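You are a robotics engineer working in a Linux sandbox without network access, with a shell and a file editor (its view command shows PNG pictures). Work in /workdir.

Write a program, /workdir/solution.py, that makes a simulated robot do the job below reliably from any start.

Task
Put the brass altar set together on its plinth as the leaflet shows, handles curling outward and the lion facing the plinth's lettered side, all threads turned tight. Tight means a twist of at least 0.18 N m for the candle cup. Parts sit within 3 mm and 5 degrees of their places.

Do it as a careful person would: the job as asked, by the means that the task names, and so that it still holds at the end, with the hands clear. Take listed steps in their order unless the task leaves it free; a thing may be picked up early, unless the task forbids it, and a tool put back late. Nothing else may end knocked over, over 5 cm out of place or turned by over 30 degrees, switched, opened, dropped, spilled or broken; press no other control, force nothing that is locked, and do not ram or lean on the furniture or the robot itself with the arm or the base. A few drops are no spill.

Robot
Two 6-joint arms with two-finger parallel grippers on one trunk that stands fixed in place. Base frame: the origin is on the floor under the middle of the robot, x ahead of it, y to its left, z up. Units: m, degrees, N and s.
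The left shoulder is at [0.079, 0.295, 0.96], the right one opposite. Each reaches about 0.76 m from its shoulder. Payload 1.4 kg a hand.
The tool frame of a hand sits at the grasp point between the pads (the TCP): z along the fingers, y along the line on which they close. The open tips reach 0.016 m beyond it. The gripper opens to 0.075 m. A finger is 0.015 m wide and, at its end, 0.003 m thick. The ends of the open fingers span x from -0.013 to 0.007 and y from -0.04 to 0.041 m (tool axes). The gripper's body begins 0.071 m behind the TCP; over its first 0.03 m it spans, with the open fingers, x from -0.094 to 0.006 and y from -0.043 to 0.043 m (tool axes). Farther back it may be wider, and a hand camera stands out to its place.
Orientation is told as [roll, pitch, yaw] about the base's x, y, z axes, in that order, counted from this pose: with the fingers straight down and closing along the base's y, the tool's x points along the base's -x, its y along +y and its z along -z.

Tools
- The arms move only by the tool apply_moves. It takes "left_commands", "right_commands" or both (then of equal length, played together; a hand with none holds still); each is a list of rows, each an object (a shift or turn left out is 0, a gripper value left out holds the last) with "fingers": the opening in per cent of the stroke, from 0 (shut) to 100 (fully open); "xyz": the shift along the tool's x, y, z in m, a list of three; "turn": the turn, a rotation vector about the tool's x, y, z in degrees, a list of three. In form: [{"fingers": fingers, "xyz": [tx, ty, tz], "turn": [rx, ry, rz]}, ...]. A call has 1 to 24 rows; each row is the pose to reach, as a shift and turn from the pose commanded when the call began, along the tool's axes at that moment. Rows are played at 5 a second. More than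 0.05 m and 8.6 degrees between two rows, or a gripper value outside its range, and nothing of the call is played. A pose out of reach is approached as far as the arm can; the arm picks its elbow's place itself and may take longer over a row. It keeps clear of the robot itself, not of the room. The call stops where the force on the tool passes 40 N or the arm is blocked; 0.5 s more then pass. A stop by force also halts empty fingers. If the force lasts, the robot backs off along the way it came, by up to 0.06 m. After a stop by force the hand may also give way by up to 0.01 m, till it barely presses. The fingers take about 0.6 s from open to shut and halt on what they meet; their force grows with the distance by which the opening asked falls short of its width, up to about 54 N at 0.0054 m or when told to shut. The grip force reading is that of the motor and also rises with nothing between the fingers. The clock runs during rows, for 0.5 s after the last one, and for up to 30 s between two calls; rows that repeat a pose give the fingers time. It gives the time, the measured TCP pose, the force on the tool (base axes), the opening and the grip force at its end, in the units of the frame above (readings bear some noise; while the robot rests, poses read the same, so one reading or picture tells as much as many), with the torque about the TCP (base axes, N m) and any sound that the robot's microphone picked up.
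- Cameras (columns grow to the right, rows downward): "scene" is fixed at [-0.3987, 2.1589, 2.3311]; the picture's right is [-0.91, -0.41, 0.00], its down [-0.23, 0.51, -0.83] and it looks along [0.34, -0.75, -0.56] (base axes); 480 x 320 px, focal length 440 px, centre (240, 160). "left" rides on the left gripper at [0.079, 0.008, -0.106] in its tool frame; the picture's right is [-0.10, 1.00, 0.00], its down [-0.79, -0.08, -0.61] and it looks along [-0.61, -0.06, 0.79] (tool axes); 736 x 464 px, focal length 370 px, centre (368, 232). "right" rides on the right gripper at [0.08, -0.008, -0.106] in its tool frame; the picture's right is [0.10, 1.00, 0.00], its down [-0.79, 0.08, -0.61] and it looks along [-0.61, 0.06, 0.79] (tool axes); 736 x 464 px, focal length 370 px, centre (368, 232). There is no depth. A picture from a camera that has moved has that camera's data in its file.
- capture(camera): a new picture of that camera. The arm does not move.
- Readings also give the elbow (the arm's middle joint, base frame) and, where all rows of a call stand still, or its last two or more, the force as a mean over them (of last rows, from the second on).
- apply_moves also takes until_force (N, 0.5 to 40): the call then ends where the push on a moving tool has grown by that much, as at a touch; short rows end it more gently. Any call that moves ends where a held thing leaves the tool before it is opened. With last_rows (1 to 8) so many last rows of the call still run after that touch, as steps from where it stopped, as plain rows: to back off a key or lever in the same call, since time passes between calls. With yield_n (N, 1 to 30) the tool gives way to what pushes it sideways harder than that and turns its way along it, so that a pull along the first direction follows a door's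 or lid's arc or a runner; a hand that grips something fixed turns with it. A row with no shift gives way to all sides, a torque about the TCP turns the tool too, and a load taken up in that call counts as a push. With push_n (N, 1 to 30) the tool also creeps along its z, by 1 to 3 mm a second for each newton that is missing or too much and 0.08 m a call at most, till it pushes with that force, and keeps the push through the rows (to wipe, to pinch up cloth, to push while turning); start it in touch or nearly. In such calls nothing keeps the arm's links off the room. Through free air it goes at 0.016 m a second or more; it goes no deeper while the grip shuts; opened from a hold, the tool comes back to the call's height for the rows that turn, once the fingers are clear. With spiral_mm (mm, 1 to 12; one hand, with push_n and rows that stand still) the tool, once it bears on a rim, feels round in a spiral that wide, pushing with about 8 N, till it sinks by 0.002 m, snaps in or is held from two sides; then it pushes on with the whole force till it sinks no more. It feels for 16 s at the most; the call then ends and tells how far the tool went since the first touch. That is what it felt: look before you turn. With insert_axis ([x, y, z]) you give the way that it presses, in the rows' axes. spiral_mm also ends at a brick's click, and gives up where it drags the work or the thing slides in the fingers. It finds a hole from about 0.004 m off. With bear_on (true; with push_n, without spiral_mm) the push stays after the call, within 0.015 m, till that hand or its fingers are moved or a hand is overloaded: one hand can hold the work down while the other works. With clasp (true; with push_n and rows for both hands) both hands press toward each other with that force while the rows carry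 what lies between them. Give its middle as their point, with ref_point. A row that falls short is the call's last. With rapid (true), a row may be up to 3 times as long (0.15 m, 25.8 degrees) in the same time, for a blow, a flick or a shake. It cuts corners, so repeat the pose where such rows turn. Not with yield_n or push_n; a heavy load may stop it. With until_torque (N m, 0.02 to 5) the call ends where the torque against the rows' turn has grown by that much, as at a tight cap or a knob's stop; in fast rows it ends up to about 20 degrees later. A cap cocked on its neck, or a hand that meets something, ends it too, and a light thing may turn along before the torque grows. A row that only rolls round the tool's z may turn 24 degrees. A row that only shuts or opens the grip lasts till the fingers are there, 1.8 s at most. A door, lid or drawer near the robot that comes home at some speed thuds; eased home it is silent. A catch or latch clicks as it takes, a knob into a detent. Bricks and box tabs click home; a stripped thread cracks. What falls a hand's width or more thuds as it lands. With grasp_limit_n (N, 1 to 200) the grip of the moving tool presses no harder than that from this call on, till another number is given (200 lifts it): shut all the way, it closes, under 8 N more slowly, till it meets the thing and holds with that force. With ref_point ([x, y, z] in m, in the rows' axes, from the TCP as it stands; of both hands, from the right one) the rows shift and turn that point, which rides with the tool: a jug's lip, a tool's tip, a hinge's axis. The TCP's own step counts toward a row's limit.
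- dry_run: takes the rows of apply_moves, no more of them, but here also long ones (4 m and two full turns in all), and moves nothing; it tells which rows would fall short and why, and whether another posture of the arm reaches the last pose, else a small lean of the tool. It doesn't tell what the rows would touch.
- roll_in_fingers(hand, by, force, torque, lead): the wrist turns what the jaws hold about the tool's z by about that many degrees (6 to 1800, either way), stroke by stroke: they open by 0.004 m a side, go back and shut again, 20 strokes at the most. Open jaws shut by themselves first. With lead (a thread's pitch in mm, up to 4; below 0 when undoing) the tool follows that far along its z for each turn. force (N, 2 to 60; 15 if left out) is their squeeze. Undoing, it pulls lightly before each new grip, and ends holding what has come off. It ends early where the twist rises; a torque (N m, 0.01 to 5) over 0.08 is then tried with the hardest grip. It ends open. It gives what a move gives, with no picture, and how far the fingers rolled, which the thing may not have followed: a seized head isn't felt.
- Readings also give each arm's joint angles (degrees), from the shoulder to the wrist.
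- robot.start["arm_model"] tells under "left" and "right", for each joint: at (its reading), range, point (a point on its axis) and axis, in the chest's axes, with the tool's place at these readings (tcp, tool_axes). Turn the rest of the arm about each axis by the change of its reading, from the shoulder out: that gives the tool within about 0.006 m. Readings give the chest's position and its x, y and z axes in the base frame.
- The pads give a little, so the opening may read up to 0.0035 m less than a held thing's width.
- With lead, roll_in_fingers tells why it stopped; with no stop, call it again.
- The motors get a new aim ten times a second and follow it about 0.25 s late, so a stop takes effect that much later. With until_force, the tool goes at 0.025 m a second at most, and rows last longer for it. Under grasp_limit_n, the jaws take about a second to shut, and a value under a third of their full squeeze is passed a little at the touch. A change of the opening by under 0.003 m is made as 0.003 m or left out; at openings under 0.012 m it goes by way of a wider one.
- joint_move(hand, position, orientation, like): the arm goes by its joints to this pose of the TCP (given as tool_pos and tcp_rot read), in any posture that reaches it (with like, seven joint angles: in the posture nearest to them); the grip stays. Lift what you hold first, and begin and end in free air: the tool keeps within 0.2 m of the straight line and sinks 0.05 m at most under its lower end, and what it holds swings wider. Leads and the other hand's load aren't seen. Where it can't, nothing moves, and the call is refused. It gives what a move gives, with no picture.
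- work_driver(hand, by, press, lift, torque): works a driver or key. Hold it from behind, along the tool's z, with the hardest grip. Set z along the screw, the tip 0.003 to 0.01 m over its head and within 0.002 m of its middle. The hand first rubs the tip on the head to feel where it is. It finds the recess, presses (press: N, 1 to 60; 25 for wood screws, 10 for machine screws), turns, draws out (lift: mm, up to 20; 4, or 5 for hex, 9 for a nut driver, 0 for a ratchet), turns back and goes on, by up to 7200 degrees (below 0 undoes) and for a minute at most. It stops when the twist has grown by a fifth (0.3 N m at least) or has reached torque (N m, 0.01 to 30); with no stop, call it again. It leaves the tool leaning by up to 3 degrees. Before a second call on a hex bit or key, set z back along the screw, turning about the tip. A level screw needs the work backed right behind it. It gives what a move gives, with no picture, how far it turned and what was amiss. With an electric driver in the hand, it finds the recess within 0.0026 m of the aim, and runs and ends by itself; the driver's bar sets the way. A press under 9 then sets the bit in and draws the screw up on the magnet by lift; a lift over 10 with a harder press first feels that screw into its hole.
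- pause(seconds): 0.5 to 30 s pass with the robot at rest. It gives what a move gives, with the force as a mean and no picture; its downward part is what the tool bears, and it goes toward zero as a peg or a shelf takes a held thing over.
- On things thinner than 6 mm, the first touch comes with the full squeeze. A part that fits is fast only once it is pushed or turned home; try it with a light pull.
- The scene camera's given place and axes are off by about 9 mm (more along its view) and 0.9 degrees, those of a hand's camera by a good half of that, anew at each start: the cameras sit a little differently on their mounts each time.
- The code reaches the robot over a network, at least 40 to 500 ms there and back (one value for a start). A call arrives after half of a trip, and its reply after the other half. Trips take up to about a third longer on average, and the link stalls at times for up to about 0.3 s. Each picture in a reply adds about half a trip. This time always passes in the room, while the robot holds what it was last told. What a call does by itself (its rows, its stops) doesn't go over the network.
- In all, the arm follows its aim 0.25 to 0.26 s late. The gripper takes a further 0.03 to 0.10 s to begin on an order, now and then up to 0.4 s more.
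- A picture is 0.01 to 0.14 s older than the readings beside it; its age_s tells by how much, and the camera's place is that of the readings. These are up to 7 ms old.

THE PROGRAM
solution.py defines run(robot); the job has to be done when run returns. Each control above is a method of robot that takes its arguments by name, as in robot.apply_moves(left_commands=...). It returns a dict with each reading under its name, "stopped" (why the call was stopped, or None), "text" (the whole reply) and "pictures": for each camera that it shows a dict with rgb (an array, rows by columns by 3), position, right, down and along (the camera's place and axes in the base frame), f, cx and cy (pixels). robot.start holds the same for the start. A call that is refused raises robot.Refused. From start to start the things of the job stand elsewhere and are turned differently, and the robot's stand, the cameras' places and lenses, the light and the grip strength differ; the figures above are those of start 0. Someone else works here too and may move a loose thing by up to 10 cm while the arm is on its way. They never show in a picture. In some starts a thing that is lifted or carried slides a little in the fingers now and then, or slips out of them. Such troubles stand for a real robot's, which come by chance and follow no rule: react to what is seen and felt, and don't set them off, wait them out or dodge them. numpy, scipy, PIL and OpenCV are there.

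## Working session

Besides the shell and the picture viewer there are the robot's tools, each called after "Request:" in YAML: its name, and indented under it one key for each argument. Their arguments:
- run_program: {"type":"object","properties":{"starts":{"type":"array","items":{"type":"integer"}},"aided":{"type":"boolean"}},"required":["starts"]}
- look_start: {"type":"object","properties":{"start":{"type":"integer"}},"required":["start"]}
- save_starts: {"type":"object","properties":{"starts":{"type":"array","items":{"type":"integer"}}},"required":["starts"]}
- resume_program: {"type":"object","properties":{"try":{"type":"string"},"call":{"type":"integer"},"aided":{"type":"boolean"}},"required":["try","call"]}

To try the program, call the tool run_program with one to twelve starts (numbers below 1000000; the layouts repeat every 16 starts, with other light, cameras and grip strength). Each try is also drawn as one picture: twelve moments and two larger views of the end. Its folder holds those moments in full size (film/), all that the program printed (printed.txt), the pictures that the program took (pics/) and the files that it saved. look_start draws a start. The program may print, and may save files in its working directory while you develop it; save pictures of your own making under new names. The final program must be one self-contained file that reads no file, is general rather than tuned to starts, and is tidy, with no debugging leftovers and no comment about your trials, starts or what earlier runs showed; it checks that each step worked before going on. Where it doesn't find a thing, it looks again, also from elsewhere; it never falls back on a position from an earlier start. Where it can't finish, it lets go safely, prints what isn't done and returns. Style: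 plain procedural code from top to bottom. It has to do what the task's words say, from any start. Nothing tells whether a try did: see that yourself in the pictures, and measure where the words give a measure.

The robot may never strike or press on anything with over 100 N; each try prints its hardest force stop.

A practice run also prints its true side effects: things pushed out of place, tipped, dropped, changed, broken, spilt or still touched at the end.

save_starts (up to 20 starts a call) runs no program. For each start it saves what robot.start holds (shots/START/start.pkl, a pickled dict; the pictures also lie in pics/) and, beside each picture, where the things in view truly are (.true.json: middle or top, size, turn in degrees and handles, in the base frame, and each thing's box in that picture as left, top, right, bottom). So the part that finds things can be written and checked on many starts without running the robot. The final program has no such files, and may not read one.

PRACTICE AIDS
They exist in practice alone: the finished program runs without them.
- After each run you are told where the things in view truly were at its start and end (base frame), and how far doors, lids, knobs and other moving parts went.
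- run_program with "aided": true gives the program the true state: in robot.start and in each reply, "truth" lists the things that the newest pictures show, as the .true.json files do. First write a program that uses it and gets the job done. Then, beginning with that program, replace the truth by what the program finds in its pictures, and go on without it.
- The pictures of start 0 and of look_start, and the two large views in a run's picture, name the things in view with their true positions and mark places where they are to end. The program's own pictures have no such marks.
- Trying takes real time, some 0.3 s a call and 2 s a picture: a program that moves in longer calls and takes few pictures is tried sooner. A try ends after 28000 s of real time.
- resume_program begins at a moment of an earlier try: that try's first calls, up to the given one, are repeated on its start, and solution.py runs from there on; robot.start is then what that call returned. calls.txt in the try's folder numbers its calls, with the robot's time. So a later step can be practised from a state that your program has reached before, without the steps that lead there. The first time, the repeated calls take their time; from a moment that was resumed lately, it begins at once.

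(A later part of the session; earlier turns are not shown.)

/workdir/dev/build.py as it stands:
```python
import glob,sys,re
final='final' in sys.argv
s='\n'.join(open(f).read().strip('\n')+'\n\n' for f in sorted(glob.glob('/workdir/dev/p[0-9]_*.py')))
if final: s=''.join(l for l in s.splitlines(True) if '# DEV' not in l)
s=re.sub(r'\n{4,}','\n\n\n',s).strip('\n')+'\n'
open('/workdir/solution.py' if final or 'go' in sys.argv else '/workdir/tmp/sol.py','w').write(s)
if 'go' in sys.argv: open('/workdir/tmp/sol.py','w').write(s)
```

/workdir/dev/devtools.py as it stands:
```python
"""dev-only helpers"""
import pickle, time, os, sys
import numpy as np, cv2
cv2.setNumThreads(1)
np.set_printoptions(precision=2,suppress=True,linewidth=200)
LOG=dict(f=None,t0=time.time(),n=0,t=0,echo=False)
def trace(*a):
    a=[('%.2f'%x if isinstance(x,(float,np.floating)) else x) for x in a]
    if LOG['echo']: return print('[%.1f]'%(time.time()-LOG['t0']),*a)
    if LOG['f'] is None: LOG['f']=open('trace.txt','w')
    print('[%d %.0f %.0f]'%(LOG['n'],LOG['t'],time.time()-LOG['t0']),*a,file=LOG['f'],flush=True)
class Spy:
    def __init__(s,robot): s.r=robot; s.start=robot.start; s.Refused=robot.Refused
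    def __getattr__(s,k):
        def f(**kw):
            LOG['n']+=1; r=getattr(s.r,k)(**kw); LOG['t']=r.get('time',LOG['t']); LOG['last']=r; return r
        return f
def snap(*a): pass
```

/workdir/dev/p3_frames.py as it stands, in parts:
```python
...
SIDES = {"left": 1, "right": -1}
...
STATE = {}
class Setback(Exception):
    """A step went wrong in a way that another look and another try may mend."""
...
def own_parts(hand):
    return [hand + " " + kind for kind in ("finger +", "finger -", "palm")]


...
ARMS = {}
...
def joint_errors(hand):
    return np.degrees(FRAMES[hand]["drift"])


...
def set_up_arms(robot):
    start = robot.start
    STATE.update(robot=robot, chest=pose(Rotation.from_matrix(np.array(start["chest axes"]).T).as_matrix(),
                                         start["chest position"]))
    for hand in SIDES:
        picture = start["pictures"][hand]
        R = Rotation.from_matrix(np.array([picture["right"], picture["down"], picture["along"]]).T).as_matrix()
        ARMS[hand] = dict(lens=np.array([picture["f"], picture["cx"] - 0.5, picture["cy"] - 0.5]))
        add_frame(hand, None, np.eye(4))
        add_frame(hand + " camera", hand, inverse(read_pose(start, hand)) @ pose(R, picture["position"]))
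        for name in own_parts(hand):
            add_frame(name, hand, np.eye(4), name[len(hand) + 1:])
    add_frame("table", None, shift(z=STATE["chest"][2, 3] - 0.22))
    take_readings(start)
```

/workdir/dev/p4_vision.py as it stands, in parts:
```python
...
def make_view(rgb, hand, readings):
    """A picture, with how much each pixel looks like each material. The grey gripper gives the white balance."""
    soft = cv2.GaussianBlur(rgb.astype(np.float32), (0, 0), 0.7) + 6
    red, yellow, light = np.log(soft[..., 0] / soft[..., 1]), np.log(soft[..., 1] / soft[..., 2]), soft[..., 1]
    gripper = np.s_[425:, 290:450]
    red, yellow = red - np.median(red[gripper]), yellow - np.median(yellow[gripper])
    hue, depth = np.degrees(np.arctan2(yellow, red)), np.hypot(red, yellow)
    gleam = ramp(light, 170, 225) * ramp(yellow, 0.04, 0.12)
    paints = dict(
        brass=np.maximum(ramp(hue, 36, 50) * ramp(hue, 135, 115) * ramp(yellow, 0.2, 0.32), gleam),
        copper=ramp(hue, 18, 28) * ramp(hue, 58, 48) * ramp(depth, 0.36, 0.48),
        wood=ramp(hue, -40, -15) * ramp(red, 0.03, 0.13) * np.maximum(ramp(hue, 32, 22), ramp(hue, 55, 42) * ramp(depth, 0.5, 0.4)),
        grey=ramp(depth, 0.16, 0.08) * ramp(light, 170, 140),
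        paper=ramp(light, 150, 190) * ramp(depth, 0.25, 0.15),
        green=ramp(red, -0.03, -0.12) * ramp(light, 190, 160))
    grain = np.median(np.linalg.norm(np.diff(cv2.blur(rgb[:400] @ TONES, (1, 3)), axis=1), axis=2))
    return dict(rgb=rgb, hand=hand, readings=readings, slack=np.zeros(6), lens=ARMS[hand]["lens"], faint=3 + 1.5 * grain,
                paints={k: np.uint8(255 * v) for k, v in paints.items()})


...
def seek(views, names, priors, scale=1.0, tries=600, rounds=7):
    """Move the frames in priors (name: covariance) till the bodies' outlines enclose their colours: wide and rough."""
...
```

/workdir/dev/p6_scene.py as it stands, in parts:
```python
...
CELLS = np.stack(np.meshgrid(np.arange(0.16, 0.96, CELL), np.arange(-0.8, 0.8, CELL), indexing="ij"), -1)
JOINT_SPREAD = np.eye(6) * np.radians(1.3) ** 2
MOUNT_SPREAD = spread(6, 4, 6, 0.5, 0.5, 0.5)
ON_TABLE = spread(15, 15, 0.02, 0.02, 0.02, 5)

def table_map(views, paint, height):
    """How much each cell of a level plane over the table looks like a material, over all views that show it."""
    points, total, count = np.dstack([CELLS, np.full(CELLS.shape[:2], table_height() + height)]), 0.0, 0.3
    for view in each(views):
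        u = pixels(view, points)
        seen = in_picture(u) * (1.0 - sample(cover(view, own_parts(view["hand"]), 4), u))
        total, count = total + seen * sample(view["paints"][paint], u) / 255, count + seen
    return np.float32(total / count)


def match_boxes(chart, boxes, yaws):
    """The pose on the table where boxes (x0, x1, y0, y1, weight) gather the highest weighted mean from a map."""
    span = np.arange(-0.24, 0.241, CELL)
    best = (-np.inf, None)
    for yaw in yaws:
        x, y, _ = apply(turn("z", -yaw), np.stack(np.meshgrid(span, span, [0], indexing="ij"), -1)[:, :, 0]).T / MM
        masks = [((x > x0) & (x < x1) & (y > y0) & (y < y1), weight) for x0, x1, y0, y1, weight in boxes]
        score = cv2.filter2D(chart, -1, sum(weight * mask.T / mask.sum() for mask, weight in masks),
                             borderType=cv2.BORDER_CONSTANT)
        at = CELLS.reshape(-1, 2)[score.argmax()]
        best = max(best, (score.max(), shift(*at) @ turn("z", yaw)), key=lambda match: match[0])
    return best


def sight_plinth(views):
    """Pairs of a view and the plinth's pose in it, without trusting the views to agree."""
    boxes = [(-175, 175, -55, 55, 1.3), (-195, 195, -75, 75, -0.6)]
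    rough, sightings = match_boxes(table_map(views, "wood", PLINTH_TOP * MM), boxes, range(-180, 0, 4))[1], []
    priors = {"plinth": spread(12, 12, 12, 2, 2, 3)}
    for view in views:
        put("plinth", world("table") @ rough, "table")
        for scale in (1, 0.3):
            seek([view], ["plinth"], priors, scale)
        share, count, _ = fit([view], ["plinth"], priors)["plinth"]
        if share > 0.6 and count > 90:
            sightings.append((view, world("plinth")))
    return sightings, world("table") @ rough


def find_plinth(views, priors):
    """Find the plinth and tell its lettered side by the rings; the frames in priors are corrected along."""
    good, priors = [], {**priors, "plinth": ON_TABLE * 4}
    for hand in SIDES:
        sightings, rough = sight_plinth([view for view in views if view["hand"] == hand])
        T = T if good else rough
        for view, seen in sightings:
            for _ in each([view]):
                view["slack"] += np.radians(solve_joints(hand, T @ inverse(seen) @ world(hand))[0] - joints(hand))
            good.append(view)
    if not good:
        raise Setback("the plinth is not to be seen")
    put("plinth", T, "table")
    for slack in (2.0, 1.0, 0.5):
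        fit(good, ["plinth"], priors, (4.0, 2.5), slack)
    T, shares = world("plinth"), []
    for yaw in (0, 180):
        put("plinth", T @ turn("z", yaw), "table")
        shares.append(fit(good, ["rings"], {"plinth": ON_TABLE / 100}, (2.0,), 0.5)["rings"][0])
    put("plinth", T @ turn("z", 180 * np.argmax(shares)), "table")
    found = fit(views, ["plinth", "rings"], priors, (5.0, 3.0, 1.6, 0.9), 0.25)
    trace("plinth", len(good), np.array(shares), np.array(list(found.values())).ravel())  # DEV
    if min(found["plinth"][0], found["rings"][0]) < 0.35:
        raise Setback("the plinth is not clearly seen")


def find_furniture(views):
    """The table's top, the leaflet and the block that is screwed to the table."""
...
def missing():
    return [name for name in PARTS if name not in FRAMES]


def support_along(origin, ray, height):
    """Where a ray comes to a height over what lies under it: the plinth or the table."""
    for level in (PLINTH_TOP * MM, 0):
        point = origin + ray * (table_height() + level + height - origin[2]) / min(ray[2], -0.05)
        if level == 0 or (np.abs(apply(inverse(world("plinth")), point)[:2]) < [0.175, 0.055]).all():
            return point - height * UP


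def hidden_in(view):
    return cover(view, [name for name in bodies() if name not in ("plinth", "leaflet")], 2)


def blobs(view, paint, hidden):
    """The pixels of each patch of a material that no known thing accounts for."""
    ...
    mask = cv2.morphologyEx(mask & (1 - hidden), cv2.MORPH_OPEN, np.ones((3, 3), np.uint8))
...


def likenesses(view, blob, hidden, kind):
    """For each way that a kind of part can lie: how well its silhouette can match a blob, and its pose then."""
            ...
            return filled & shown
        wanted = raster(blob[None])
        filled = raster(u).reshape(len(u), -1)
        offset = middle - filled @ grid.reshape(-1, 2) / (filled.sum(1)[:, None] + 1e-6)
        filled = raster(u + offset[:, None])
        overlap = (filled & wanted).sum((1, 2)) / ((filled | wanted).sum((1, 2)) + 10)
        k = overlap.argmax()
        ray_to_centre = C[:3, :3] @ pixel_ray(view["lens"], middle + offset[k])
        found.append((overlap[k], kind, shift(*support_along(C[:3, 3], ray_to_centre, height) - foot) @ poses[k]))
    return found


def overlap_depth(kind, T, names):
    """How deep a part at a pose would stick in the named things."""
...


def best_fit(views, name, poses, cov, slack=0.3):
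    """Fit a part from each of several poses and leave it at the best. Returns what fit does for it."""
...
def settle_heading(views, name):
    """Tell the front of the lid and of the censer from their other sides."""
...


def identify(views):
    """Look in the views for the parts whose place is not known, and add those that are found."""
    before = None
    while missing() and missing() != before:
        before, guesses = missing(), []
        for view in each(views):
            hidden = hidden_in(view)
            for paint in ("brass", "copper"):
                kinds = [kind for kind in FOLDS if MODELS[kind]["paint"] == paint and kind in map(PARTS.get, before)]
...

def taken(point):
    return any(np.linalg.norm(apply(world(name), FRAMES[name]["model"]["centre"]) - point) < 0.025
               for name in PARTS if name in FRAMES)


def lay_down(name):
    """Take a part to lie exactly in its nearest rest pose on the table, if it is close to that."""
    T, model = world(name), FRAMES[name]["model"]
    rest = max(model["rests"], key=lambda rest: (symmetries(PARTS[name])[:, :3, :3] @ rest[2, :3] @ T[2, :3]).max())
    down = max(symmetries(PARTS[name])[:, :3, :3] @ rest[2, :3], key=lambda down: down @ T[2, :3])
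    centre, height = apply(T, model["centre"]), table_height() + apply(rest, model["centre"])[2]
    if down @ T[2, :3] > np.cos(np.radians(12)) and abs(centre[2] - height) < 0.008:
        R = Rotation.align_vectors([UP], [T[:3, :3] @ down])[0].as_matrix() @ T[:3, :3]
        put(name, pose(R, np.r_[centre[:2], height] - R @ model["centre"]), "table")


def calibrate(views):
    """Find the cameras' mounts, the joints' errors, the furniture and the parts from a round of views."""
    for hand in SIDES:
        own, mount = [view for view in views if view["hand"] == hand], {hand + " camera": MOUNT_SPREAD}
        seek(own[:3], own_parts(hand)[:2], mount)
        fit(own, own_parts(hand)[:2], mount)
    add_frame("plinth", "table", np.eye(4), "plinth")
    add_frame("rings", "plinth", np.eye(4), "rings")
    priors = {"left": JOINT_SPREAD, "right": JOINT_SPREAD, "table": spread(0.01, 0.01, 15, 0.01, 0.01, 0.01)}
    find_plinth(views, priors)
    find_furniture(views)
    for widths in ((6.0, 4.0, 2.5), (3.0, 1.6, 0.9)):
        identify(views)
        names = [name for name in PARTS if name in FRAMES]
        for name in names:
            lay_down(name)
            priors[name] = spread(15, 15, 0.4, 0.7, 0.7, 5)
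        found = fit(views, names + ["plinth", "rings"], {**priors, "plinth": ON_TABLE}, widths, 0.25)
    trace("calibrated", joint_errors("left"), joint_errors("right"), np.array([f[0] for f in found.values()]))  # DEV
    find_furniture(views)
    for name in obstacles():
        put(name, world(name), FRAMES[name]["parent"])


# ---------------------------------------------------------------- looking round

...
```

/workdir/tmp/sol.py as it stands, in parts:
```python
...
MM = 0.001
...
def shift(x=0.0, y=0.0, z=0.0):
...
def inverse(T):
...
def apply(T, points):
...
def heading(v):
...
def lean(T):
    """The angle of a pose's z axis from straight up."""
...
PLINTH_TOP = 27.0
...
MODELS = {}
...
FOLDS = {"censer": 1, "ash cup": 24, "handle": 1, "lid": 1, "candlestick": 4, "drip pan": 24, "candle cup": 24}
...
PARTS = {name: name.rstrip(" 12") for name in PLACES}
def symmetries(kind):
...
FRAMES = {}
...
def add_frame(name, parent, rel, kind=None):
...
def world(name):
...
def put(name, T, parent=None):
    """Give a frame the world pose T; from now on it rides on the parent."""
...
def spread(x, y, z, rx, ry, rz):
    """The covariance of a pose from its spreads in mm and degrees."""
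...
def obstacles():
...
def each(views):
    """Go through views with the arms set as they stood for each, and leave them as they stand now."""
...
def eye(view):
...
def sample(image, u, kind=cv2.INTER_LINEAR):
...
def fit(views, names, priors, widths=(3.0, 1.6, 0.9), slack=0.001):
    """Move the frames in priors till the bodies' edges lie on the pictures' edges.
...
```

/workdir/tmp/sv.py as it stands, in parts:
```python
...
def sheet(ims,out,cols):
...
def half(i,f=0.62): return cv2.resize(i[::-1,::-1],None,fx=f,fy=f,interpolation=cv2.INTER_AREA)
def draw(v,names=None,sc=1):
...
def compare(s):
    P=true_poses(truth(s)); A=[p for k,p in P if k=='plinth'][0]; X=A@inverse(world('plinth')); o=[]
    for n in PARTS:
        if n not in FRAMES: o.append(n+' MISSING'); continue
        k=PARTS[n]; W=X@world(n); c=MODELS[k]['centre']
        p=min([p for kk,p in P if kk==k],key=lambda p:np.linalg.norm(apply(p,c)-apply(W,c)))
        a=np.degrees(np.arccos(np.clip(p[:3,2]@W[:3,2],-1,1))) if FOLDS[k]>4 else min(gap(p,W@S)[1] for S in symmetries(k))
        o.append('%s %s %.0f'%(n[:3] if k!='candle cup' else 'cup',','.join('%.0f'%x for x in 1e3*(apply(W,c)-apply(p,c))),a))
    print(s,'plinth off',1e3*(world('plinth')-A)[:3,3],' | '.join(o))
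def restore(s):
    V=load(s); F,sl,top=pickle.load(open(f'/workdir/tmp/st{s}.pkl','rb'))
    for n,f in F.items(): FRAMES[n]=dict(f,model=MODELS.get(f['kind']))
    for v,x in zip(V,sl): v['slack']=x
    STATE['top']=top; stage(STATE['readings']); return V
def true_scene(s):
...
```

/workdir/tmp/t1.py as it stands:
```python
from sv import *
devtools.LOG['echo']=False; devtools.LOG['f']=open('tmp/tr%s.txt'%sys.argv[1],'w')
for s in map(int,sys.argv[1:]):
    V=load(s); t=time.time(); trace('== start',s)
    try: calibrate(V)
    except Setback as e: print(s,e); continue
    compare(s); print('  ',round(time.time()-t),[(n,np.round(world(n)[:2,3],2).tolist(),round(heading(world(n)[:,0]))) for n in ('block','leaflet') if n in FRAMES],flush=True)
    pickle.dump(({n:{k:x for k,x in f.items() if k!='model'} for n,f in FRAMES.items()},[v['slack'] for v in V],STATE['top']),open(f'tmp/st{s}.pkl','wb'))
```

```bash
cd /workdir; python3 - <<'E'
import re
p='dev/p6_scene.py'; s=open(p).read()
s=s.replace('''def table_map(views, paint, height):
    """How much each cell of a level plane over the table looks like a material, over all views that show it."""''','''def table_map(views, paint, height, bias=0.0):
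    """How much each cell of a level plane over the table looks like a material, over all views that show it."""''')
s=s.replace('''total + seen * sample(view["paints"][paint], u) / 255, count + seen''','''total + seen * (sample(view["paints"][paint], u) / 255 - bias), count + seen''')
s=s.replace('''def match_boxes(chart, boxes, yaws):''','''def match_boxes(chart, boxes, yaws, allowed=True):''')
s=s.replace('''                             borderType=cv2.BORDER_CONSTANT)
''','''                             borderType=cv2.BORDER_CONSTANT) - 1 + allowed
''')
s=s.replace('''    priors = {"plinth": spread(12, 12, 12, 2, 2, 3)}
    for view in views:
        put("plinth", world("table") @ rough, "table")
''','''    priors, near = {"plinth": spread(8, 8, 14, 2, 2, 2)}, np.linalg.norm(CELLS - rough[:2, 3], axis=2) < 0.07
    for view in views:
        chart = table_map([view], "wood", PLINTH_TOP * MM, 0.35)
        T = match_boxes(chart, boxes[:1], heading(rough[:, 0]) + np.arange(-10, 11, 2), near)[1]
        put("plinth", world("table") @ T, "table")
''')
a=s.index('def identify(views):'); b=s.index('def taken(point):')
s=s[:a]+'''def guesses_from(views):
    """Kinds and poses of missing parts that would account for patches in the views, the likeliest first."""
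    guesses, wanted = [], {PARTS[name] for name in missing()}
    for view in each(views):
        hidden = hidden_in(view)
        for paint in ("brass", "copper"):
            kinds = [kind for kind in FOLDS if MODELS[kind]["paint"] == paint and kind in wanted]
            for blob in blobs(view, paint, hidden) if kinds else []:
                found = [like for kind in kinds for like in likenesses(view, blob, hidden, kind)]
                guesses += [like for like in found if like[0] > max(0.5, max(like[0] for like in found) - 0.1)]
    return sorted(guesses, key=lambda guess: -guess[0])


def alike(kind, A, B):
    centre = MODELS[kind]["centre"]
    turns = np.sum((A @ symmetries(kind))[:, :3, :3] * B[:3, :3], (1, 2))
    return np.linalg.norm(apply(A, centre) - apply(B, centre)) < 0.025 and turns.max() > 1 + 2 * np.cos(np.radians(25))


def vacant(kind, T):
    """Whether a part could lie there, for all that is known."""
    centre = apply(T, MODELS[kind]["centre"])
    others = [apply(world(name), FRAMES[name]["model"]["centre"]) for name in PARTS if name in FRAMES]
    return overlap_depth(kind, T, obstacles()) < 0.005 and all(np.linalg.norm(c - centre) > 0.02 for c in others)


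def identify(views):
    """Look in the views for the parts whose place is not known, and add those that are found."""
    before = None
    while missing() and missing() != before:
        before, tried, results = missing(), [], []
        for overlap, kind, T in guesses_from(views):
            rivals = [score for score, _, P in results if np.linalg.norm((P - T)[:3, 3]) < 0.03]
            if any(k == kind and alike(kind, T, P) for k, P in tried) or not vacant(kind, T) \\
                    or max(rivals, default=0) > overlap + 1.75:
                continue
            tried.append((kind, T))
            add_frame("guess", "table", np.eye(4), kind)
            share, count, inner = best_fit(views, "guess", [T], spread(6, 6, 2, 2, 2, 8))
            trace("  try", kind, overlap, lean(T), T[:2, 3], share, count, inner)  # DEV
            if share > 0.5 and count > 25:
                results.append((share + inner + overlap, kind, world("guess")))
            del FRAMES["guess"]
        for score, kind, T in sorted(results, key=lambda result: -result[0]):
            name = next((name for name in missing() if PARTS[name] == kind), None)
            if name and vacant(kind, T) and score > max(result[0] for result in results) - 0.6:
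                add_frame(name, "table", inverse(world("table")) @ T, kind)
                settle_heading(views, name)


'''+s[s.index('def lay_down(name):'):]
s=s.replace('''        found.append((overlap[k], kind, shift(*support_along(C[:3, 3], ray_to_centre, height) - foot) @ poses[k]))''','''        unusual = lean(rest) > 1 and height > min(apply(R, model["centre"])[2] for R in model["rests"]) + 0.5 * MM
        T = shift(*support_along(C[:3, 3], ray_to_centre, height) - foot) @ poses[k]
        found.append((overlap[k] - 0.08 * unusual, kind, T))''')
open(p,'w').write(s)
E
(python3 tmp/t1.py 0 1 2 3 4 5 6 7 > tmp/o1.txt 2>&1 &  sleep 2; python3 tmp/t1.py 8 9 10 11 12 13 14 15 > tmp/o2.txt 2>&1; wait); cat tmp/o1.txt tmp/o2.txt | cut -c1-260; grep -h "plinth\|calibrated" tmp/tr0.txt tmp/tr8.txt | cut -c1-200
```

```text
0 plinth off [-4.35 17.28 -2.48] cen -1,1,1 1 | ash -1,-0,0 0 | han -1,1,-0 1 | han 87,16,1 121 | lid -1,0,0 1 | can 1,-0,-0 1 | can 0,-1,-0 1 | dri 0,-1,-0 1 | dri 0,-0,-0 1 | cup -0,1,-0 1 | cup -1,-1,-0 1
   50 [('block', [0.4, 0.2], -96), ('leaflet', [0.91, 0.28], 0)]
1 plinth off [20.93 -4.71  6.77] cen 0,1,0 1 | ash -1,-0,0 0 | han -0,-0,0 1 | han -1,-1,0 1 | lid -1,1,0 1 | can 1,-1,-0 1 | can 1,-1,-0 1 | dri -1,-0,-0 1 | dri -1,-0,0 1 | cup -1,-0,0 1 | cup 0,0,-0 1
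   46 [('block', [0.42, 0.24], -92), ('leaflet', [0.87, 0.27], -4)]
2 plinth off [-5.03 19.39 -7.19] cen -3,1,0 0 | ash 0,1,-0 0 | han -2,-1,0 1 | han 0,-1,0 1 | lid -3,0,-0 1 | can 2,1,-0 1 | can 4,0,0 1 | dri -4,1,7 2 | dri -3,1,8 3 | cup -3,-0,-0 1 | cup 1,-1,0 0
   62 [('block', [0.4, 0.06], -84), ('leaflet', [0.88, 0.14], -8)]
3 plinth off [4.11 2.75 2.67] cen 0,1,0 1 | ash -0,0,0 0 | han -1,-0,1 1 | han 0,0,-0 1 | lid -1,0,1 1 | can 1,-1,-0 1 | can 0,-1,-0 1 | dri -1,-0,0 1 | dri -0,-0,-0 1 | cup -1,-0,-0 1 | cup 0,0,-1 1
   24 [('block', [0.36, 0.2], -88), ('leaflet', [0.87, 0.21], 0)]
4 plinth off [ 2.67 -7.08 -3.08] cen -2,1,1 0 | ash -1,-1,0 0 | han 1,-1,0 1 | han 1,-2,-0 1 | lid -2,-1,0 0 | can 3,-1,-0 0 | can 2,-0,-0 1 | dri 3,0,-0 1 | dri 1,0,-0 0 | cup 0,-1,-0 1 | cup 1,-2,-0 1
   26 [('block', [0.36, 0.14], -92), ('leaflet', [0.88, 0.02], 0)]
5 plinth off [ 1.74  7.7  -2.56] cen -2,-0,1 0 | ash -3,-1,-0 0 | han -0,-0,0 1 | han 1,-1,1 1 | lid -3,-1,0 2 | can 1,1,-0 1 | can 2,1,0 1 | dri 2,-2,1 1 | dri -0,1,5 1 | cup 2,1,0 2 | cup 4,-1,0 1
   64 [('block', [0.4, 0.15], -88), ('leaflet', [0.54, -0.7], 92)]
6 plinth off [ 0.76 -9.26 -4.02] cen 0,0,0 1 | ash -0,1,0 0 | han -0,-0,0 1 | han 0,1,-0 1 | lid -0,0,0 3 | can -0,-0,-0 0 | can 1,-0,-0 0 | dri -0,-0,-0 1 | dri -0,0,-0 1 | cup 0,0,0 1 | cup -0,-1,-0 53
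   25 [('block', [0.4, 0.19], -92), ('leaflet', [0.92, 0.08], -4)]
7 plinth off [-15.86  -8.16  -6.24] cen 1,1,1 0 | ash 0,1,0 0 | han 1,-0,0 2 | han -1,1,0 1 | lid 1,1,0 1 | can 0,-0,-0 0 | can -1,-1,-0 1 | dri -2,-1,0 1 | dri -1,1,0 1 | cup 0,1,0 1 | cup -1,-0,-0 1
   32 [('block', [0.34, 0.09], -92), ('leaflet', [0.87, 0.02], 0)]
8 plinth off [-8.08  9.12 -1.12] cen -2,1,1 1 | ash -1,-1,-0 0 | han -1,-0,-2 4 | han -2,-1,0 1 | lid -2,-1,0 1 | can 2,-0,-0 0 | can 2,1,-0 1 | dri 1,-1,-1 1 | dri 2,-1,-0 1 | cup 0,-1,0 1 | cup 0,1,-0 2
   20 [('block', [0.3, 0.25], -88), ('leaflet', [0.8, 0.26], 0)]
9 plinth off [-0.32 -1.8  -3.41] cen -0,1,1 0 | ash 0,0,-0 0 | han -0,0,0 1 | han 1,-0,-0 1 | lid -1,0,-0 1 | can 1,-1,-1 0 | can 2,-1,-0 0 | dri 1,-0,-0 0 | dri 2,-2,-0 1 | cup 0,-1,-0 1 | cup 0,-0,-0 1
   31 [('block', [0.35, 0.1], -88), ('leaflet', [0.86, 0.09], -8)]
10 plinth off [ -6.02 -13.13  -0.35] cen 0,0,1 0 | ash 0,1,0 0 | han -0,1,0 1 | han -1,0,1 1 | lid -1,1,0 1 | can 1,-0,-0 1 | can -0,0,-0 1 | dri -0,-0,0 1 | dri -0,0,0 1 | cup -0,1,-0 1 | cup 0,-0,-0 1
   26 [('block', [0.35, 0.18], -96), ('leaflet', [0.73, 0.24], -4)]
11 plinth off [-6.47  7.68 -0.55] cen 2,0,0 1 | ash 1,0,0 0 | han 0,0,0 1 | han 0,1,0 1 | lid 1,-0,0 1 | can -0,-1,-0 1 | can 39,-143,-0 37 | dri 1,-1,-0 0 | dri -1,-0,-0 1 | cup -0,-1,-0 1 | cup 1,1,-0 1
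   23 [('block', [0.35, 0.2], -88), ('leaflet', [0.83, 0.18], 4)]
12 plinth off [  1.18 -13.18  -0.99] cen -1,1,1 0 | ash -1,0,0 0 | han -1,-0,0 1 | han -1,1,0 1 | lid -0,0,0 1 | can -0,1,-0 1 | can -1,0,0 1 | dri -0,-0,-0 1 | dri -0,0,-0 1 | cup -0,1,-0 1 | cup -1,-0,0 1
   23 [('block', [0.31, 0.14], -92), ('leaflet', [0.8, 0.08], 0)]
13 plinth off [ 18.34 -14.51  -4.92] cen 1,1,1 0 | ash 1,2,-0 0 | han -0,0,0 1 | han 0,1,1 1 | lid 1,1,0 2 | can -1,-0,-0 0 | can 1,-0,-0 1 | dri -1,-0,-0 1 | dri -1,0,-0 1 | cup -0,0,-0 1 | cup -0,1,-0 1
   47 [('block', [0.42, 0.14], -96), ('leaflet', [0.9, -0.02], -8)]
14 plinth off [ 8.55 -1.48 -1.51] cen -0,1,0 1 | ash 1,0,-1 0 | han -1,0,0 2 | han -1,0,0 2 | lid 0,1,0 0 | can 1,0,-0 1 | can 0,-0,-0 0 | dri 0,0,-0 0 | dri 0,-1,-0 1 | cup -1,-1,-0 1 | cup -1,0,0 1
   28 [('block', [0.36, 0.24], -88), ('leaflet', [0.86, 0.21], 4)]
15 plinth off [-4.3   4.41 -4.1 ] cen 3,-1,0 1 | ash 1,2,0 0 | han 1,-0,-0 2 | han -2,-0,-0 2 | lid 3,1,0 1 | can -3,-2,-1 1 | can -3,-1,-1 1 | dri -1,1,0 1 | dri -3,0,-0 1 | cup -3,0,-0 1 | cup -1,-0,-0 1
   34 [('block', [0.35, 0.15], -88), ('leaflet', [0.76, 0.04], -8)]
[0 0 6] plinth 7 [0.29 0.05] [   0.54 1957.      0.6     0.47  791.      0.51]
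[0 0 52] calibrated [-1.26  0.31  0.58  2.01  1.18 -2.04] [ 1.51  0.22 -0.08 -1.79 -0.44 -0.3 ] [0.94 0.94 0.95 0.66 0.92 0.96 0.95 0.93 0.88 0.96 0.96 0.53 0.82]
[0 0 56] plinth 5 [0.6  0.01] [   0.66 2003.      0.73    0.64  922.      0.63]
[0 0 98] calibrated [ 0.7  -0.11 -2.15 -2.64  1.23  2.03] [-1.53  0.68 -2.38 -0.64 -0.35  1.79] [0.92 0.96 0.79 0.92 0.9  0.85 0.75 0.83 0.91 0.94 0.88 0.6  0.81]
[0 0 103] plinth 8 [0.28 0.04] [   0.5  2060.      0.53    0.4   808.      0.42]
[0 0 160] calibrated [-4.3   2.22  1.28  4.03 -0.85  0.28] [ 1.86  0.67  0.9  -1.72  0.    1.44] [0.73 0.65 0.75 0.85 0.65 0.72 0.72 0.64 0.49 0.73 0.75 0.49 0.86]
[0 0 165] plinth 10 [0.65 0.01] [   0.7  1964.      0.81    0.84  916.      0.75]
[0 0 184] calibrated [-0.57 -0.15 -0.39  0.25  0.7   4.78] [-0.29  0.2  -1.18  0.38 -0.03  6.36] [0.93 0.94 0.97 0.96 0.9  0.95 0.94 0.95 0.89 0.98 0.95 0.7  0.86]
[0 0 189] plinth 10 [0.32 0.03] [   0.57 2357.      0.7     0.79 1007.      0.71]
[0 0 211] calibrated [ 0.87  0.4   0.37 -1.17  0.12 -0.13] [-1.18  0.47  0.13  1.24 -0.68 -1.73] [0.95 0.98 0.95 0.97 0.92 0.94 0.94 0.96 0.97 0.99 0.97 0.61 0.83]
[0 0 215] plinth 9 [0.41 0.02] [   0.67 2171.      0.7     0.62  918.      0.56]
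[0 0 274] calibrated [ 0.08 -0.32  0.97 -0.4   2.13 -1.67] [ 1.63  0.77 -0.13 -0.9   2.55  4.36] [0.94 0.92 0.93 0.96 0.95 0.89 0.71 0.75 0.66 0.7  0.76 0.6  0.84]
[0 0 279] plinth 7 [0.29 0.03] [   0.56 2062.      0.68    0.71  831.      0.66]
[0 0 300] calibrated [ 1.68  0.31  0.61 -1.11  1.2  -2.23] [-0.42  0.23  0.92  1.6   1.74  0.41] [0.93 0.98 0.98 0.94 0.96 0.96 0.92 0.85 0.86 0.96 0.98 0.62 0.86]
[0 0 304] plinth 8 [0.3  0.04] [   0.58 1812.      0.67    0.57  764.      0.57]
[0 0 332] calibrated [ 0.72  0.3   1.79  1.94 -0.92 -0.91] [-0.44  0.26  2.29  2.82  0.84 -2.23] [0.92 0.95 0.96 0.95 0.91 0.92 0.91 0.96 0.97 0.98 0.97 0.56 0.71]
[0 0 6] plinth 9 [0.81 0.01] [   0.7  1914.      0.82    0.91  919.      0.8 ]
[0 0 22] calibrated [-1.08 -0.04  1.16  1.91  0.54 -0.91] [ 1.79 -0.1   0.06 -0.87  0.92 -0.34] [0.97 0.95 0.93 0.94 0.96 0.94 0.93 0.97 0.99 0.99 0.98 0.7  0.91]
[0 0 26] plinth 9 [0.61 0.02] [   0.6  2063.      0.82    0.96  981.      0.81]
[0 0 53] calibrated [ 1.7  -0.16  1.06 -1.18  3.27 -0.03] [ 0.77  0.43  0.57  0.52  2.46 -0.39] [0.96 0.96 0.97 0.96 0.95 0.96 0.96 0.99 0.97 0.99 0.97 0.6  0.95]
[0 0 58] plinth 10 [0.61 0.02] [   0.63 1958.      0.8     0.76  952.      0.69]
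[0 0 79] calibrated [-0.36  0.17  0.16  0.86 -4.35  0.73] [-1.19 -0.7   1.51  3.01  1.36  0.39] [0.93 0.99 0.95 0.9  0.95 0.95 0.95 0.93 0.95 0.98 0.99 0.62 0.87]
[0 0 84] plinth 10 [0.62 0.01] [   0.7  1900.      0.82    0.91  931.      0.8 ]
[0 0 102] calibrated [-0.92 -0.2   0.89  1.87  1.24  4.71] [ 1.25 -0.02 -0.12 -0.27  0.95  0.93] [0.94 0.96 0.95 0.97 0.91 0.95 0.93 0.99 0.9  0.98 0.95 0.7  0.92]
[0 0 107] plinth 8 [0.78 0.  ] [   0.68 2011.      0.8     0.79  936.      0.71]
[0 0 126] calibrated [ 1.07  0.18 -0.1  -1.36 -2.03 -1.65] [-1.91 -0.07  1.03  2.43  0.67  4.85] [0.96 0.98 0.98 0.96 0.95 0.94 0.94 0.99 0.97 0.99 0.95 0.68 0.88]
[0 0 130] plinth 6 [0.35 0.04] [   0.65 2079.      0.67    0.55  831.      0.55]
[0 0 173] calibrated [ 2.41  0.61 -0.1  -5.43  1.27 -2.6 ] [-2.14  2.57 -0.87  0.97  0.87  0.47] [0.92 0.98 0.8  0.97 0.92 0.76 0.67 0.78 0.75 0.99 0.98 0.56 0.78]
[0 0 177] plinth 9 [0.71 0.01] [   0.68 1946.      0.79    0.88  973.      0.79]
[0 0 201] calibrated [ 0.67  0.21 -0.01 -1.8   0.38 -4.46] [ 0.27  0.37 -0.38 -0.9   1.13 -0.81] [0.94 0.94 0.97 0.97 0.95 0.94 0.93 0.99 0.96 0.98 0.98 0.68 0.89]
[0 0 206] plinth 10 [0.53 0.04] [   0.55 2302.      0.72    0.76 1023.      0.68]
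[0 0 235] calibrated [-0.84  0.25  1.07  0.78 -1.2  -3.08] [ 0.61  0.5   0.87  0.14  0.29 -0.67] [0.91 0.99 0.83 0.72 0.94 0.78 0.74 0.93 0.75 0.78 0.73 0.56 0.82]
```

```bash
cd /workdir; cat > tmp/t3.py <<'E'
from sv import *
for s in map(int,sys.argv[2:]):
    V=restore(s); names=[n for n in PARTS if n in FRAMES]
    print('start',s)
    for v in V:
        f=fit([dict(v)],names+['plinth','rings'],{'table':spread(.001,.001,.001,.001,.001,.001)},(1.0,),0.001)
        n=sum(f[k][1] for k in names)
        print(' ',v['hand'][0],'%.2f %4d  pl %.2f %d'%(sum(f[k][0]*f[k][1] for k in names)/(n+1e-9),n,*f['plinth'][:2]),np.degrees(v['slack']))
    if sys.argv[1]=='d': sheet([half(draw(v,names+['plinth','rings']),0.62) for v in V],'tmp/m2.png',3)
E
python3 tmp/t3.py n 2 5; python3 tmp/t3.py d 13
```

```text
start 2
  l 0.01  226  pl 0.00 120 [-0.6  -0.07 -0.33 -0.53  0.32  0.35]
  l 0.01  421  pl 0.00 100 [-0.5  -0.05 -0.28 -0.49  0.71 -0.35]
  l 0.07  528  pl 0.02 291 [ 0.9   0.13  0.12  0.37 -0.31  0.63]
  l 0.12  218  pl 0.14 95 [ 0.35  0.53  0.13 -0.37 -0.32  0.15]
  l 0.26  274  pl 0.01 77 [-0.19 -0.16  0.31  0.34 -0.01 -0.36]
  l 0.18  771  pl 0.16 340 [-0.11 -0.29  0.09  0.83 -0.43 -0.41]
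  r 0.01  241  pl 0.09 107 [-0.03  0.43  0.54  0.24  0.82 -0.23]
  r 0.05  329  pl 0.00 33 [-0.07 -0.07  0.14  0.18  0.27  0.1 ]
  r 0.08  520  pl 0.00 260 [ 0.25  0.05 -0.23 -0.45 -0.7   0.02]
  r 0.06  401  pl 0.03 208 [-0.2  -0.03 -0.22 -0.49 -0.1  -0.04]
  r 0.22  475  pl 0.01 154 [-0.01 -0.19 -0.09  0.35 -0.02  0.15]
  r 0.17  735  pl 0.01 356 [ 0.13 -0.17 -0.11  0.11 -0.27  0.07]
start 5
  l 0.44  307  pl 0.15 139 [ 0.01  0.02  0.12  0.05 -0.15 -0.03]
  l 0.81  440  pl 0.68 155 [-0.07 -0.11  0.21  0.08  0.06  0.09]
  l 0.62  499  pl 0.41 372 [ 0.21  0.05  0.    0.07 -0.    0.16]
  l 0.31  406  pl 0.16 175 [-0.34 -0.21 -0.   -0.13 -0.06 -0.27]
  l 0.25  552  pl 0.11 224 [ 0.17  0.11 -0.18 -0.18  0.21 -0.  ]
  l 0.75  485  pl 0.44 292 [ 0.02  0.13 -0.11  0.08  0.03 -0.01]
  r 0.05  248  pl 0.13 44 [-0.11  0.04 -0.04 -0.11  0.25 -0.04]
  r 0.00  241  pl 0.00 0 [ 0.27  0.28  0.41  0.31 -0.11 -0.26]
  r 0.20  424  pl 0.02 199 [ 0.32 -0.12 -0.1  -0.06 -0.06  0.57]
  r 0.12  328  pl 0.01 149 [-0.04 -0.13 -0.11 -0.33 -0.18  0.16]
  r 0.28  533  pl 0.11 161 [-0.18 -0.06  0.05 -0.01  0.16 -0.09]
  r 0.27  557  pl 0.07 337 [-0.21  0.01 -0.21  0.16  0.02 -0.18]
start 13
  l 0.16  250  pl 0.00 137 [-0.02 -0.27 -0.08  0.06 -0.46  0.11]
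  l 0.22  328  pl 0.03 161 [-0.14 -0.37 -0.08  0.14 -0.21 -0.11]
  l 0.24  564  pl 0.11 350 [ 0.24 -0.06  0.03  0.    0.13 -0.05]
  l 0.18  614  pl 0.12 175 [-0.02 -0.11  0.01 -0.19  0.03  0.2 ]
  l 0.62  506  pl 0.24 221 [ 0.09  0.44  0.06 -0.08  0.22  0.03]
  l 0.24  563  pl 0.01 299 [-0.07  0.4   0.04 -0.14  0.33 -0.27]
  r 0.04  277  pl 0.00 68 [ 0.13  0.5   0.64  0.28  1.06 -0.12]
  r 0.01  356  pl 0.00 0 [-0.4   0.44  0.57  0.31  0.74 -0.39]
  r 0.04  537  pl 0.00 198 [ 0.48 -0.38 -0.24 -0.03 -0.75  0.42]
  r 0.06  293  pl 0.00 130 [ 0.08 -0.11 -0.15 -0.57 -0.8   0.34]
  r 0.09  421  pl 0.21 70 [-0.26 -0.14 -0.26 -0.18  0.02 -0.1 ]
  r 0.14  679  pl 0.02 302 [-0.11 -0.22 -0.59  0.23 -0.24 -0.13]
```

View /workdir/tmp/m2.png

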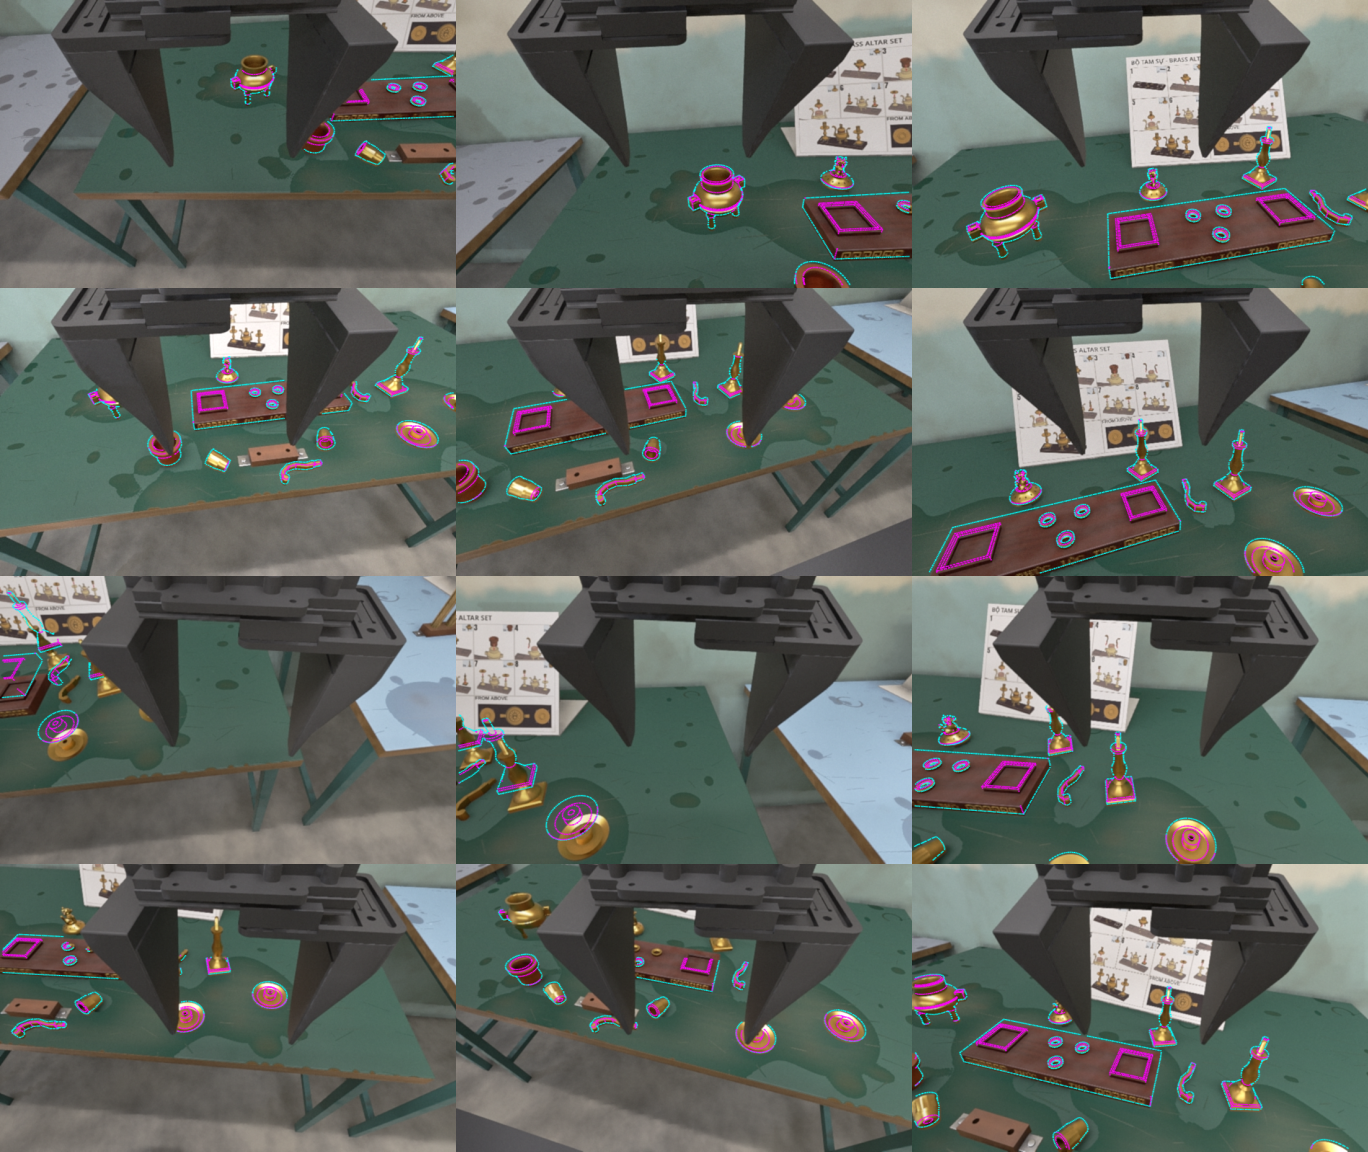

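```bash
cd /workdir; python3 - <<'E'
p='dev/p6_scene.py'; s=open(p).read()
s=s.replace('''        if share > 0.6 and count > 90:
            sightings.append((view, world("plinth")))
    return sightings, world("table") @ rough
''','''        if share > 0.55 and count > 140:
            sightings.append((view, world("plinth")))
    return sightings, world("table") @ rough
''')
s=s.replace('''    """Find the plinth and tell its lettered side by the rings; the frames in priors are corrected along."""''','''    """Find the plinth and tell its lettered side by the rings; the frames in priors are corrected along.

    Returns the views that show it well."""''')
s=s.replace('''    found = fit(views, ["plinth", "rings"], priors, (5.0, 3.0, 1.6, 0.9), 0.25)''','''    found = fit(good, ["plinth", "rings"], priors, (3.0, 1.6, 0.9), 0.3)''')
s=s.replace('''        raise Setback("the plinth is not clearly seen")
''','''        raise Setback("the plinth is not clearly seen")
    return good
''')
a=s.index('def calibrate(views):'); b=s.index('# ---------------------------------------------------------------- looking round')
s=s[:a]+'''def known():
    return [name for name in PARTS if name in FRAMES]


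def agreement(found):
    """The share of all outer edge points that a fit found."""
    return sum(share * count for share, count, _ in found.values()) / (sum(f[1] for f in found.values()) + 20)


def lock_on(view, names):
    """Correct one view's joint angles until the named things lie where it shows them; tells whether they do."""
    hand, results = view["hand"], []
    errors = FRAMES[hand]["drift"]
    for scale in (0.05, 0.5, 1.0):
        trial = dict(view, slack=view["slack"] * (scale < 0.1))
        seek([trial], names, {hand: JOINT_SPREAD}, scale)
        trial["slack"], FRAMES[hand]["drift"] = trial["slack"] + FRAMES[hand]["drift"] - errors, errors
        results.append((agreement(fit([trial], names, {}, slack=1.0)), trial["slack"]))
        if results[-1][0] > 0.75:
            break
    share, view["slack"] = max(results, key=lambda result: result[0])
    trace("  lock", hand, share, np.degrees(view["slack"]))  # DEV
    view["slack"] = view["slack"] * (share > 0.5)
    return share > 0.5


def calibrate(views):
    """Find the cameras' mounts, the joints' errors, the furniture and the parts from a round of views."""
    for hand in SIDES:
        own, mount = [view for view in views if view["hand"] == hand], {hand + " camera": MOUNT_SPREAD}
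        seek(own[:3], own_parts(hand)[:2], mount)
        fit(own, own_parts(hand)[:2], mount)
    add_frame("plinth", "table", np.eye(4), "plinth")
    add_frame("rings", "plinth", np.eye(4), "rings")
    priors = {"left": JOINT_SPREAD, "right": JOINT_SPREAD, "table": spread(0.01, 0.01, 15, 0.01, 0.01, 0.01)}
    good = find_plinth(views, priors)
    find_furniture(views)
    for round_ in range(3):
        identify(good if round_ < 2 else views)
        names = known() + ["plinth", "rings"]
        for name in known():
            lay_down(name)
            priors[name] = spread(15, 15, 0.4, 0.7, 0.7, 5)
        found = fit(good, names, {**priors, "plinth": ON_TABLE}, (4.0, 2.5, 1.6, 0.9), 0.3)
        trace("calibrated", len(good), joint_errors("left"), joint_errors("right"), np.array([f[0] for f in found.values()]))  # DEV
        good = [view for view in views if lock_on(view, names)] if round_ < 2 else good
        fit(good, names, {**priors, "plinth": ON_TABLE}, (2.5,), 0.3)
    find_furniture(views)
    for name in obstacles():
        put(name, world(name), FRAMES[name]["parent"])
    for hand in SIDES:
        ARMS[hand]["errors"], FRAMES[hand]["drift"] = joint_errors(hand), np.zeros(6)


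'''+s[b:]
open(p,'w').write(s)
p='dev/p3_frames.py'; s=open(p).read()
s=s.replace('''    return np.degrees(FRAMES[hand]["drift"])''','''    """What calibration found, and the correction for where the arm works now."""
    return ARMS[hand]["errors"] + np.degrees(FRAMES[hand]["drift"])''')
s=s.replace('''picture["cy"] - 0.5]))''','''picture["cy"] - 0.5]), errors=np.zeros(6))''')
open(p,'w').write(s)
p='dev/p4_vision.py'; s=open(p).read()
s=s.replace('''    return dict(rgb=rgb, hand=hand,''','''    return dict(rgb=rgb, hand=hand,''')
open(p,'w').write(s)
p='tmp/t1.py'; s=open(p).read()
s=s.replace("STATE['top']),open","STATE['top'],{h:ARMS[h]['errors'] for h in SIDES}),open")
open(p,'w').write(s)
p='tmp/sv.py'; s=open(p).read()
s=s.replace("F,sl,top=pickle","F,sl,top,er=pickle").replace("    STATE['top']=top; stage","    for h in SIDES: ARMS[h]['errors']=er[h]\n    STATE['failures']=[]; STATE['top']=top; stage")
open(p,'w').write(s)
E
cat > tmp/all1.sh <<'E'
cd /workdir
(python3 tmp/t1.py 0 1 2 3 4 5 6 7 > tmp/o1.txt 2>&1 &  sleep 2; python3 tmp/t1.py 8 9 10 11 12 13 14 15 > tmp/o2.txt 2>&1; wait); cat tmp/o1.txt tmp/o2.txt | cut -c1-260
E
python3 - <<'E'
p='/workdir/tmp/sv.py'; s=open(p).read()
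a=s.index("        o.append('%s %s %.0f'"); b=s.index('def restore')
s=s[:a]+'''        d=1e3*(apply(W,c)-apply(p,c))
        if np.abs(d).max()>2.5 or a>3: o.append('%s %s %.0f'%(n,','.join('%.0f'%x for x in d),a))
    print(s,'plinth off',np.round(1e3*(world('plinth')-A)[:3,3]),' | '.join(o),end='')
'''+s[b:]
open(p,'w').write(s)
p='/workdir/tmp/t1.py'; s=open(p).read()
s=s.replace("[(n,np.round(world(n)[:2,3],2).tolist(),round(heading(world(n)[:,0]))) for n in ('block','leaflet') if n in FRAMES]","[np.round(world(n)[:2,3],2) for n in ('block','leaflet') if n in FRAMES]")
open(p,'w').write(s)
E
bash tmp/all1.sh;  grep -h "calibrated" tmp/tr0.txt tmp/tr8.txt | awk 'NR%3==0' | cut -c20-200
```

```text
0 the plinth is not clearly seen
1 plinth off [23. -7.  3.] censer 1,3,0 1 | candlestick 1 3,-1,-0 0 | candlestick 2 2,-3,-0 1 | drip pan 2 -2,-1,7 180   38 [array([0.43, 0.24]), array([0.88, 0.27])]
2 the plinth is not clearly seen
3 plinth off [ 6.  5. -2.] candlestick 1 1,-3,-0 0   38 [array([0.36, 0.2 ]), array([0.87, 0.21])]
4 the plinth is not clearly seen
5 the plinth is not clearly seen
6 the plinth is not clearly seen
7 the plinth is not clearly seen
8 plinth off [-6. 10. -4.] censer -2,3,1 1 | handle 1 -2,0,-2 5 | handle 2 -3,0,0 1 | lid -3,1,0 1 | candlestick 1 3,1,-0 1 | candlestick 2 3,-1,-0 0 | candle cup 2 0,1,-1 4   31 [array([0.3 , 0.25]), array([0.8 , 0.26])]
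9 plinth off [ 2. -1. -4.] candlestick 1 3,-2,-0 1 | candlestick 2 2,-3,-0 0 | drip pan 2 3,-4,-0 0   48 [array([0.36, 0.1 ]), array([0.86, 0.08])]
10 plinth off [ -4. -10.  -4.] drip pan 2 -0,-3,0 0   28 [array([0.35, 0.19]), array([0.73, 0.24])]
11 plinth off [-4.  9. -3.] censer 3,2,0 1 | lid 1,1,0 4 | candlestick 2 40,-145,-0 37   32 [array([0.35, 0.2 ]), array([0.84, 0.18])]
12 plinth off [  3. -11.  -4.]    36 [array([0.31, 0.14]), array([0.8 , 0.08])]
13 plinth off [ 17. -19.  -4.] censer MISSING | lid MISSING   63 [array([0.42, 0.13]), array([ 0.9 , -0.02])]
14 plinth off [10. -0. -2.] censer 0,3,0 1   32 [array([0.36, 0.24]), array([0.86, 0.21])]
15 plinth off [-3.  6. -6.] censer 4,-0,1 2 | lid 3,2,1 0 | candlestick 1 -3,-4,-0 1 | candlestick 2 -2,-3,-0 1 | drip pan 1 -3,-1,0 0 | candle cup 2 -3,-0,-0 1   49 [array([0.35, 0.15]), array([0.77, 0.04])]
 12 [ 1.07  0.03 -2.45 -2.39  1.17  1.97] [-1.59 -0.08 -2.05 -0.33 -0.66  2.27] [0.94 0.95 0.78 0.92 0.92 0.94 0.93 0.9  0.91 0.94 0.88 0.6  0.79]
 12 [-0.61 -0.13 -0.31  0.14  0.69  4.74] [-0.29  0.25 -1.13  0.29 -0.04  6.33] [0.94 0.95 0.97 0.96 0.92 0.95 0.93 0.95 0.88 0.94 0.99 0.7  0.85]
 12 [-1.05 -0.01  1.1   1.92  0.54 -0.91] [ 1.78 -0.14  0.08 -0.86  0.93 -0.32] [0.96 0.95 0.94 0.92 0.95 0.93 0.94 0.97 0.99 0.99 0.99 0.7  0.91]
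 12 [ 1.7  -0.16  0.96 -1.1   3.27 -0.02] [ 0.78  0.42  0.5   0.59  2.46 -0.37] [0.96 0.95 0.97 0.98 0.94 0.95 0.97 0.99 0.97 0.99 0.97 0.6  0.96]
d 12 [-0.37  0.18  0.22  0.78 -4.34  0.73] [-1.19 -0.67  1.55  2.93  1.35  0.37] [0.93 0.98 0.95 0.91 0.94 0.95 0.94 0.95 0.93 0.99 0.98 0.62 0.86]
d 12 [-0.89 -0.17  0.88  1.84  1.23  4.69] [ 1.21 -0.05 -0.07 -0.3   0.95  0.92] [0.93 0.96 0.94 0.97 0.93 0.95 0.94 0.99 0.9  0.99 0.95 0.7  0.92]
d 12 [ 1.07  0.17 -0.05 -1.41 -2.02 -1.62] [-1.9  -0.04  1.    2.41  0.67  4.82] [0.95 0.98 0.97 0.98 0.95 0.95 0.94 0.99 0.97 0.94 0.99 0.68 0.88]
d 12 [ 3.2   0.79 -0.82 -4.78  1.29 -2.45] [-2.54  0.78 -0.06  1.34  0.06  0.86] [0.98 0.96 0.97 0.87 0.93 0.96 0.96 0.98 0.98 0.59 0.77]
d 11 [ 0.66  0.21 -0.1  -1.73  0.38 -4.41] [ 0.25  0.41 -0.51 -0.85  1.16 -0.86] [0.94 0.93 0.97 0.97 0.94 0.94 0.93 0.99 0.96 0.98 0.98 0.67 0.89]
d 12 [-0.77  0.24  0.86  0.96 -1.19 -3.07] [ 0.46  0.17  0.51  0.09  0.28 -0.34] [0.91 0.97 0.97 0.97 0.95 0.96 0.94 0.97 0.98 0.98 0.98 0.61 0.87]
```

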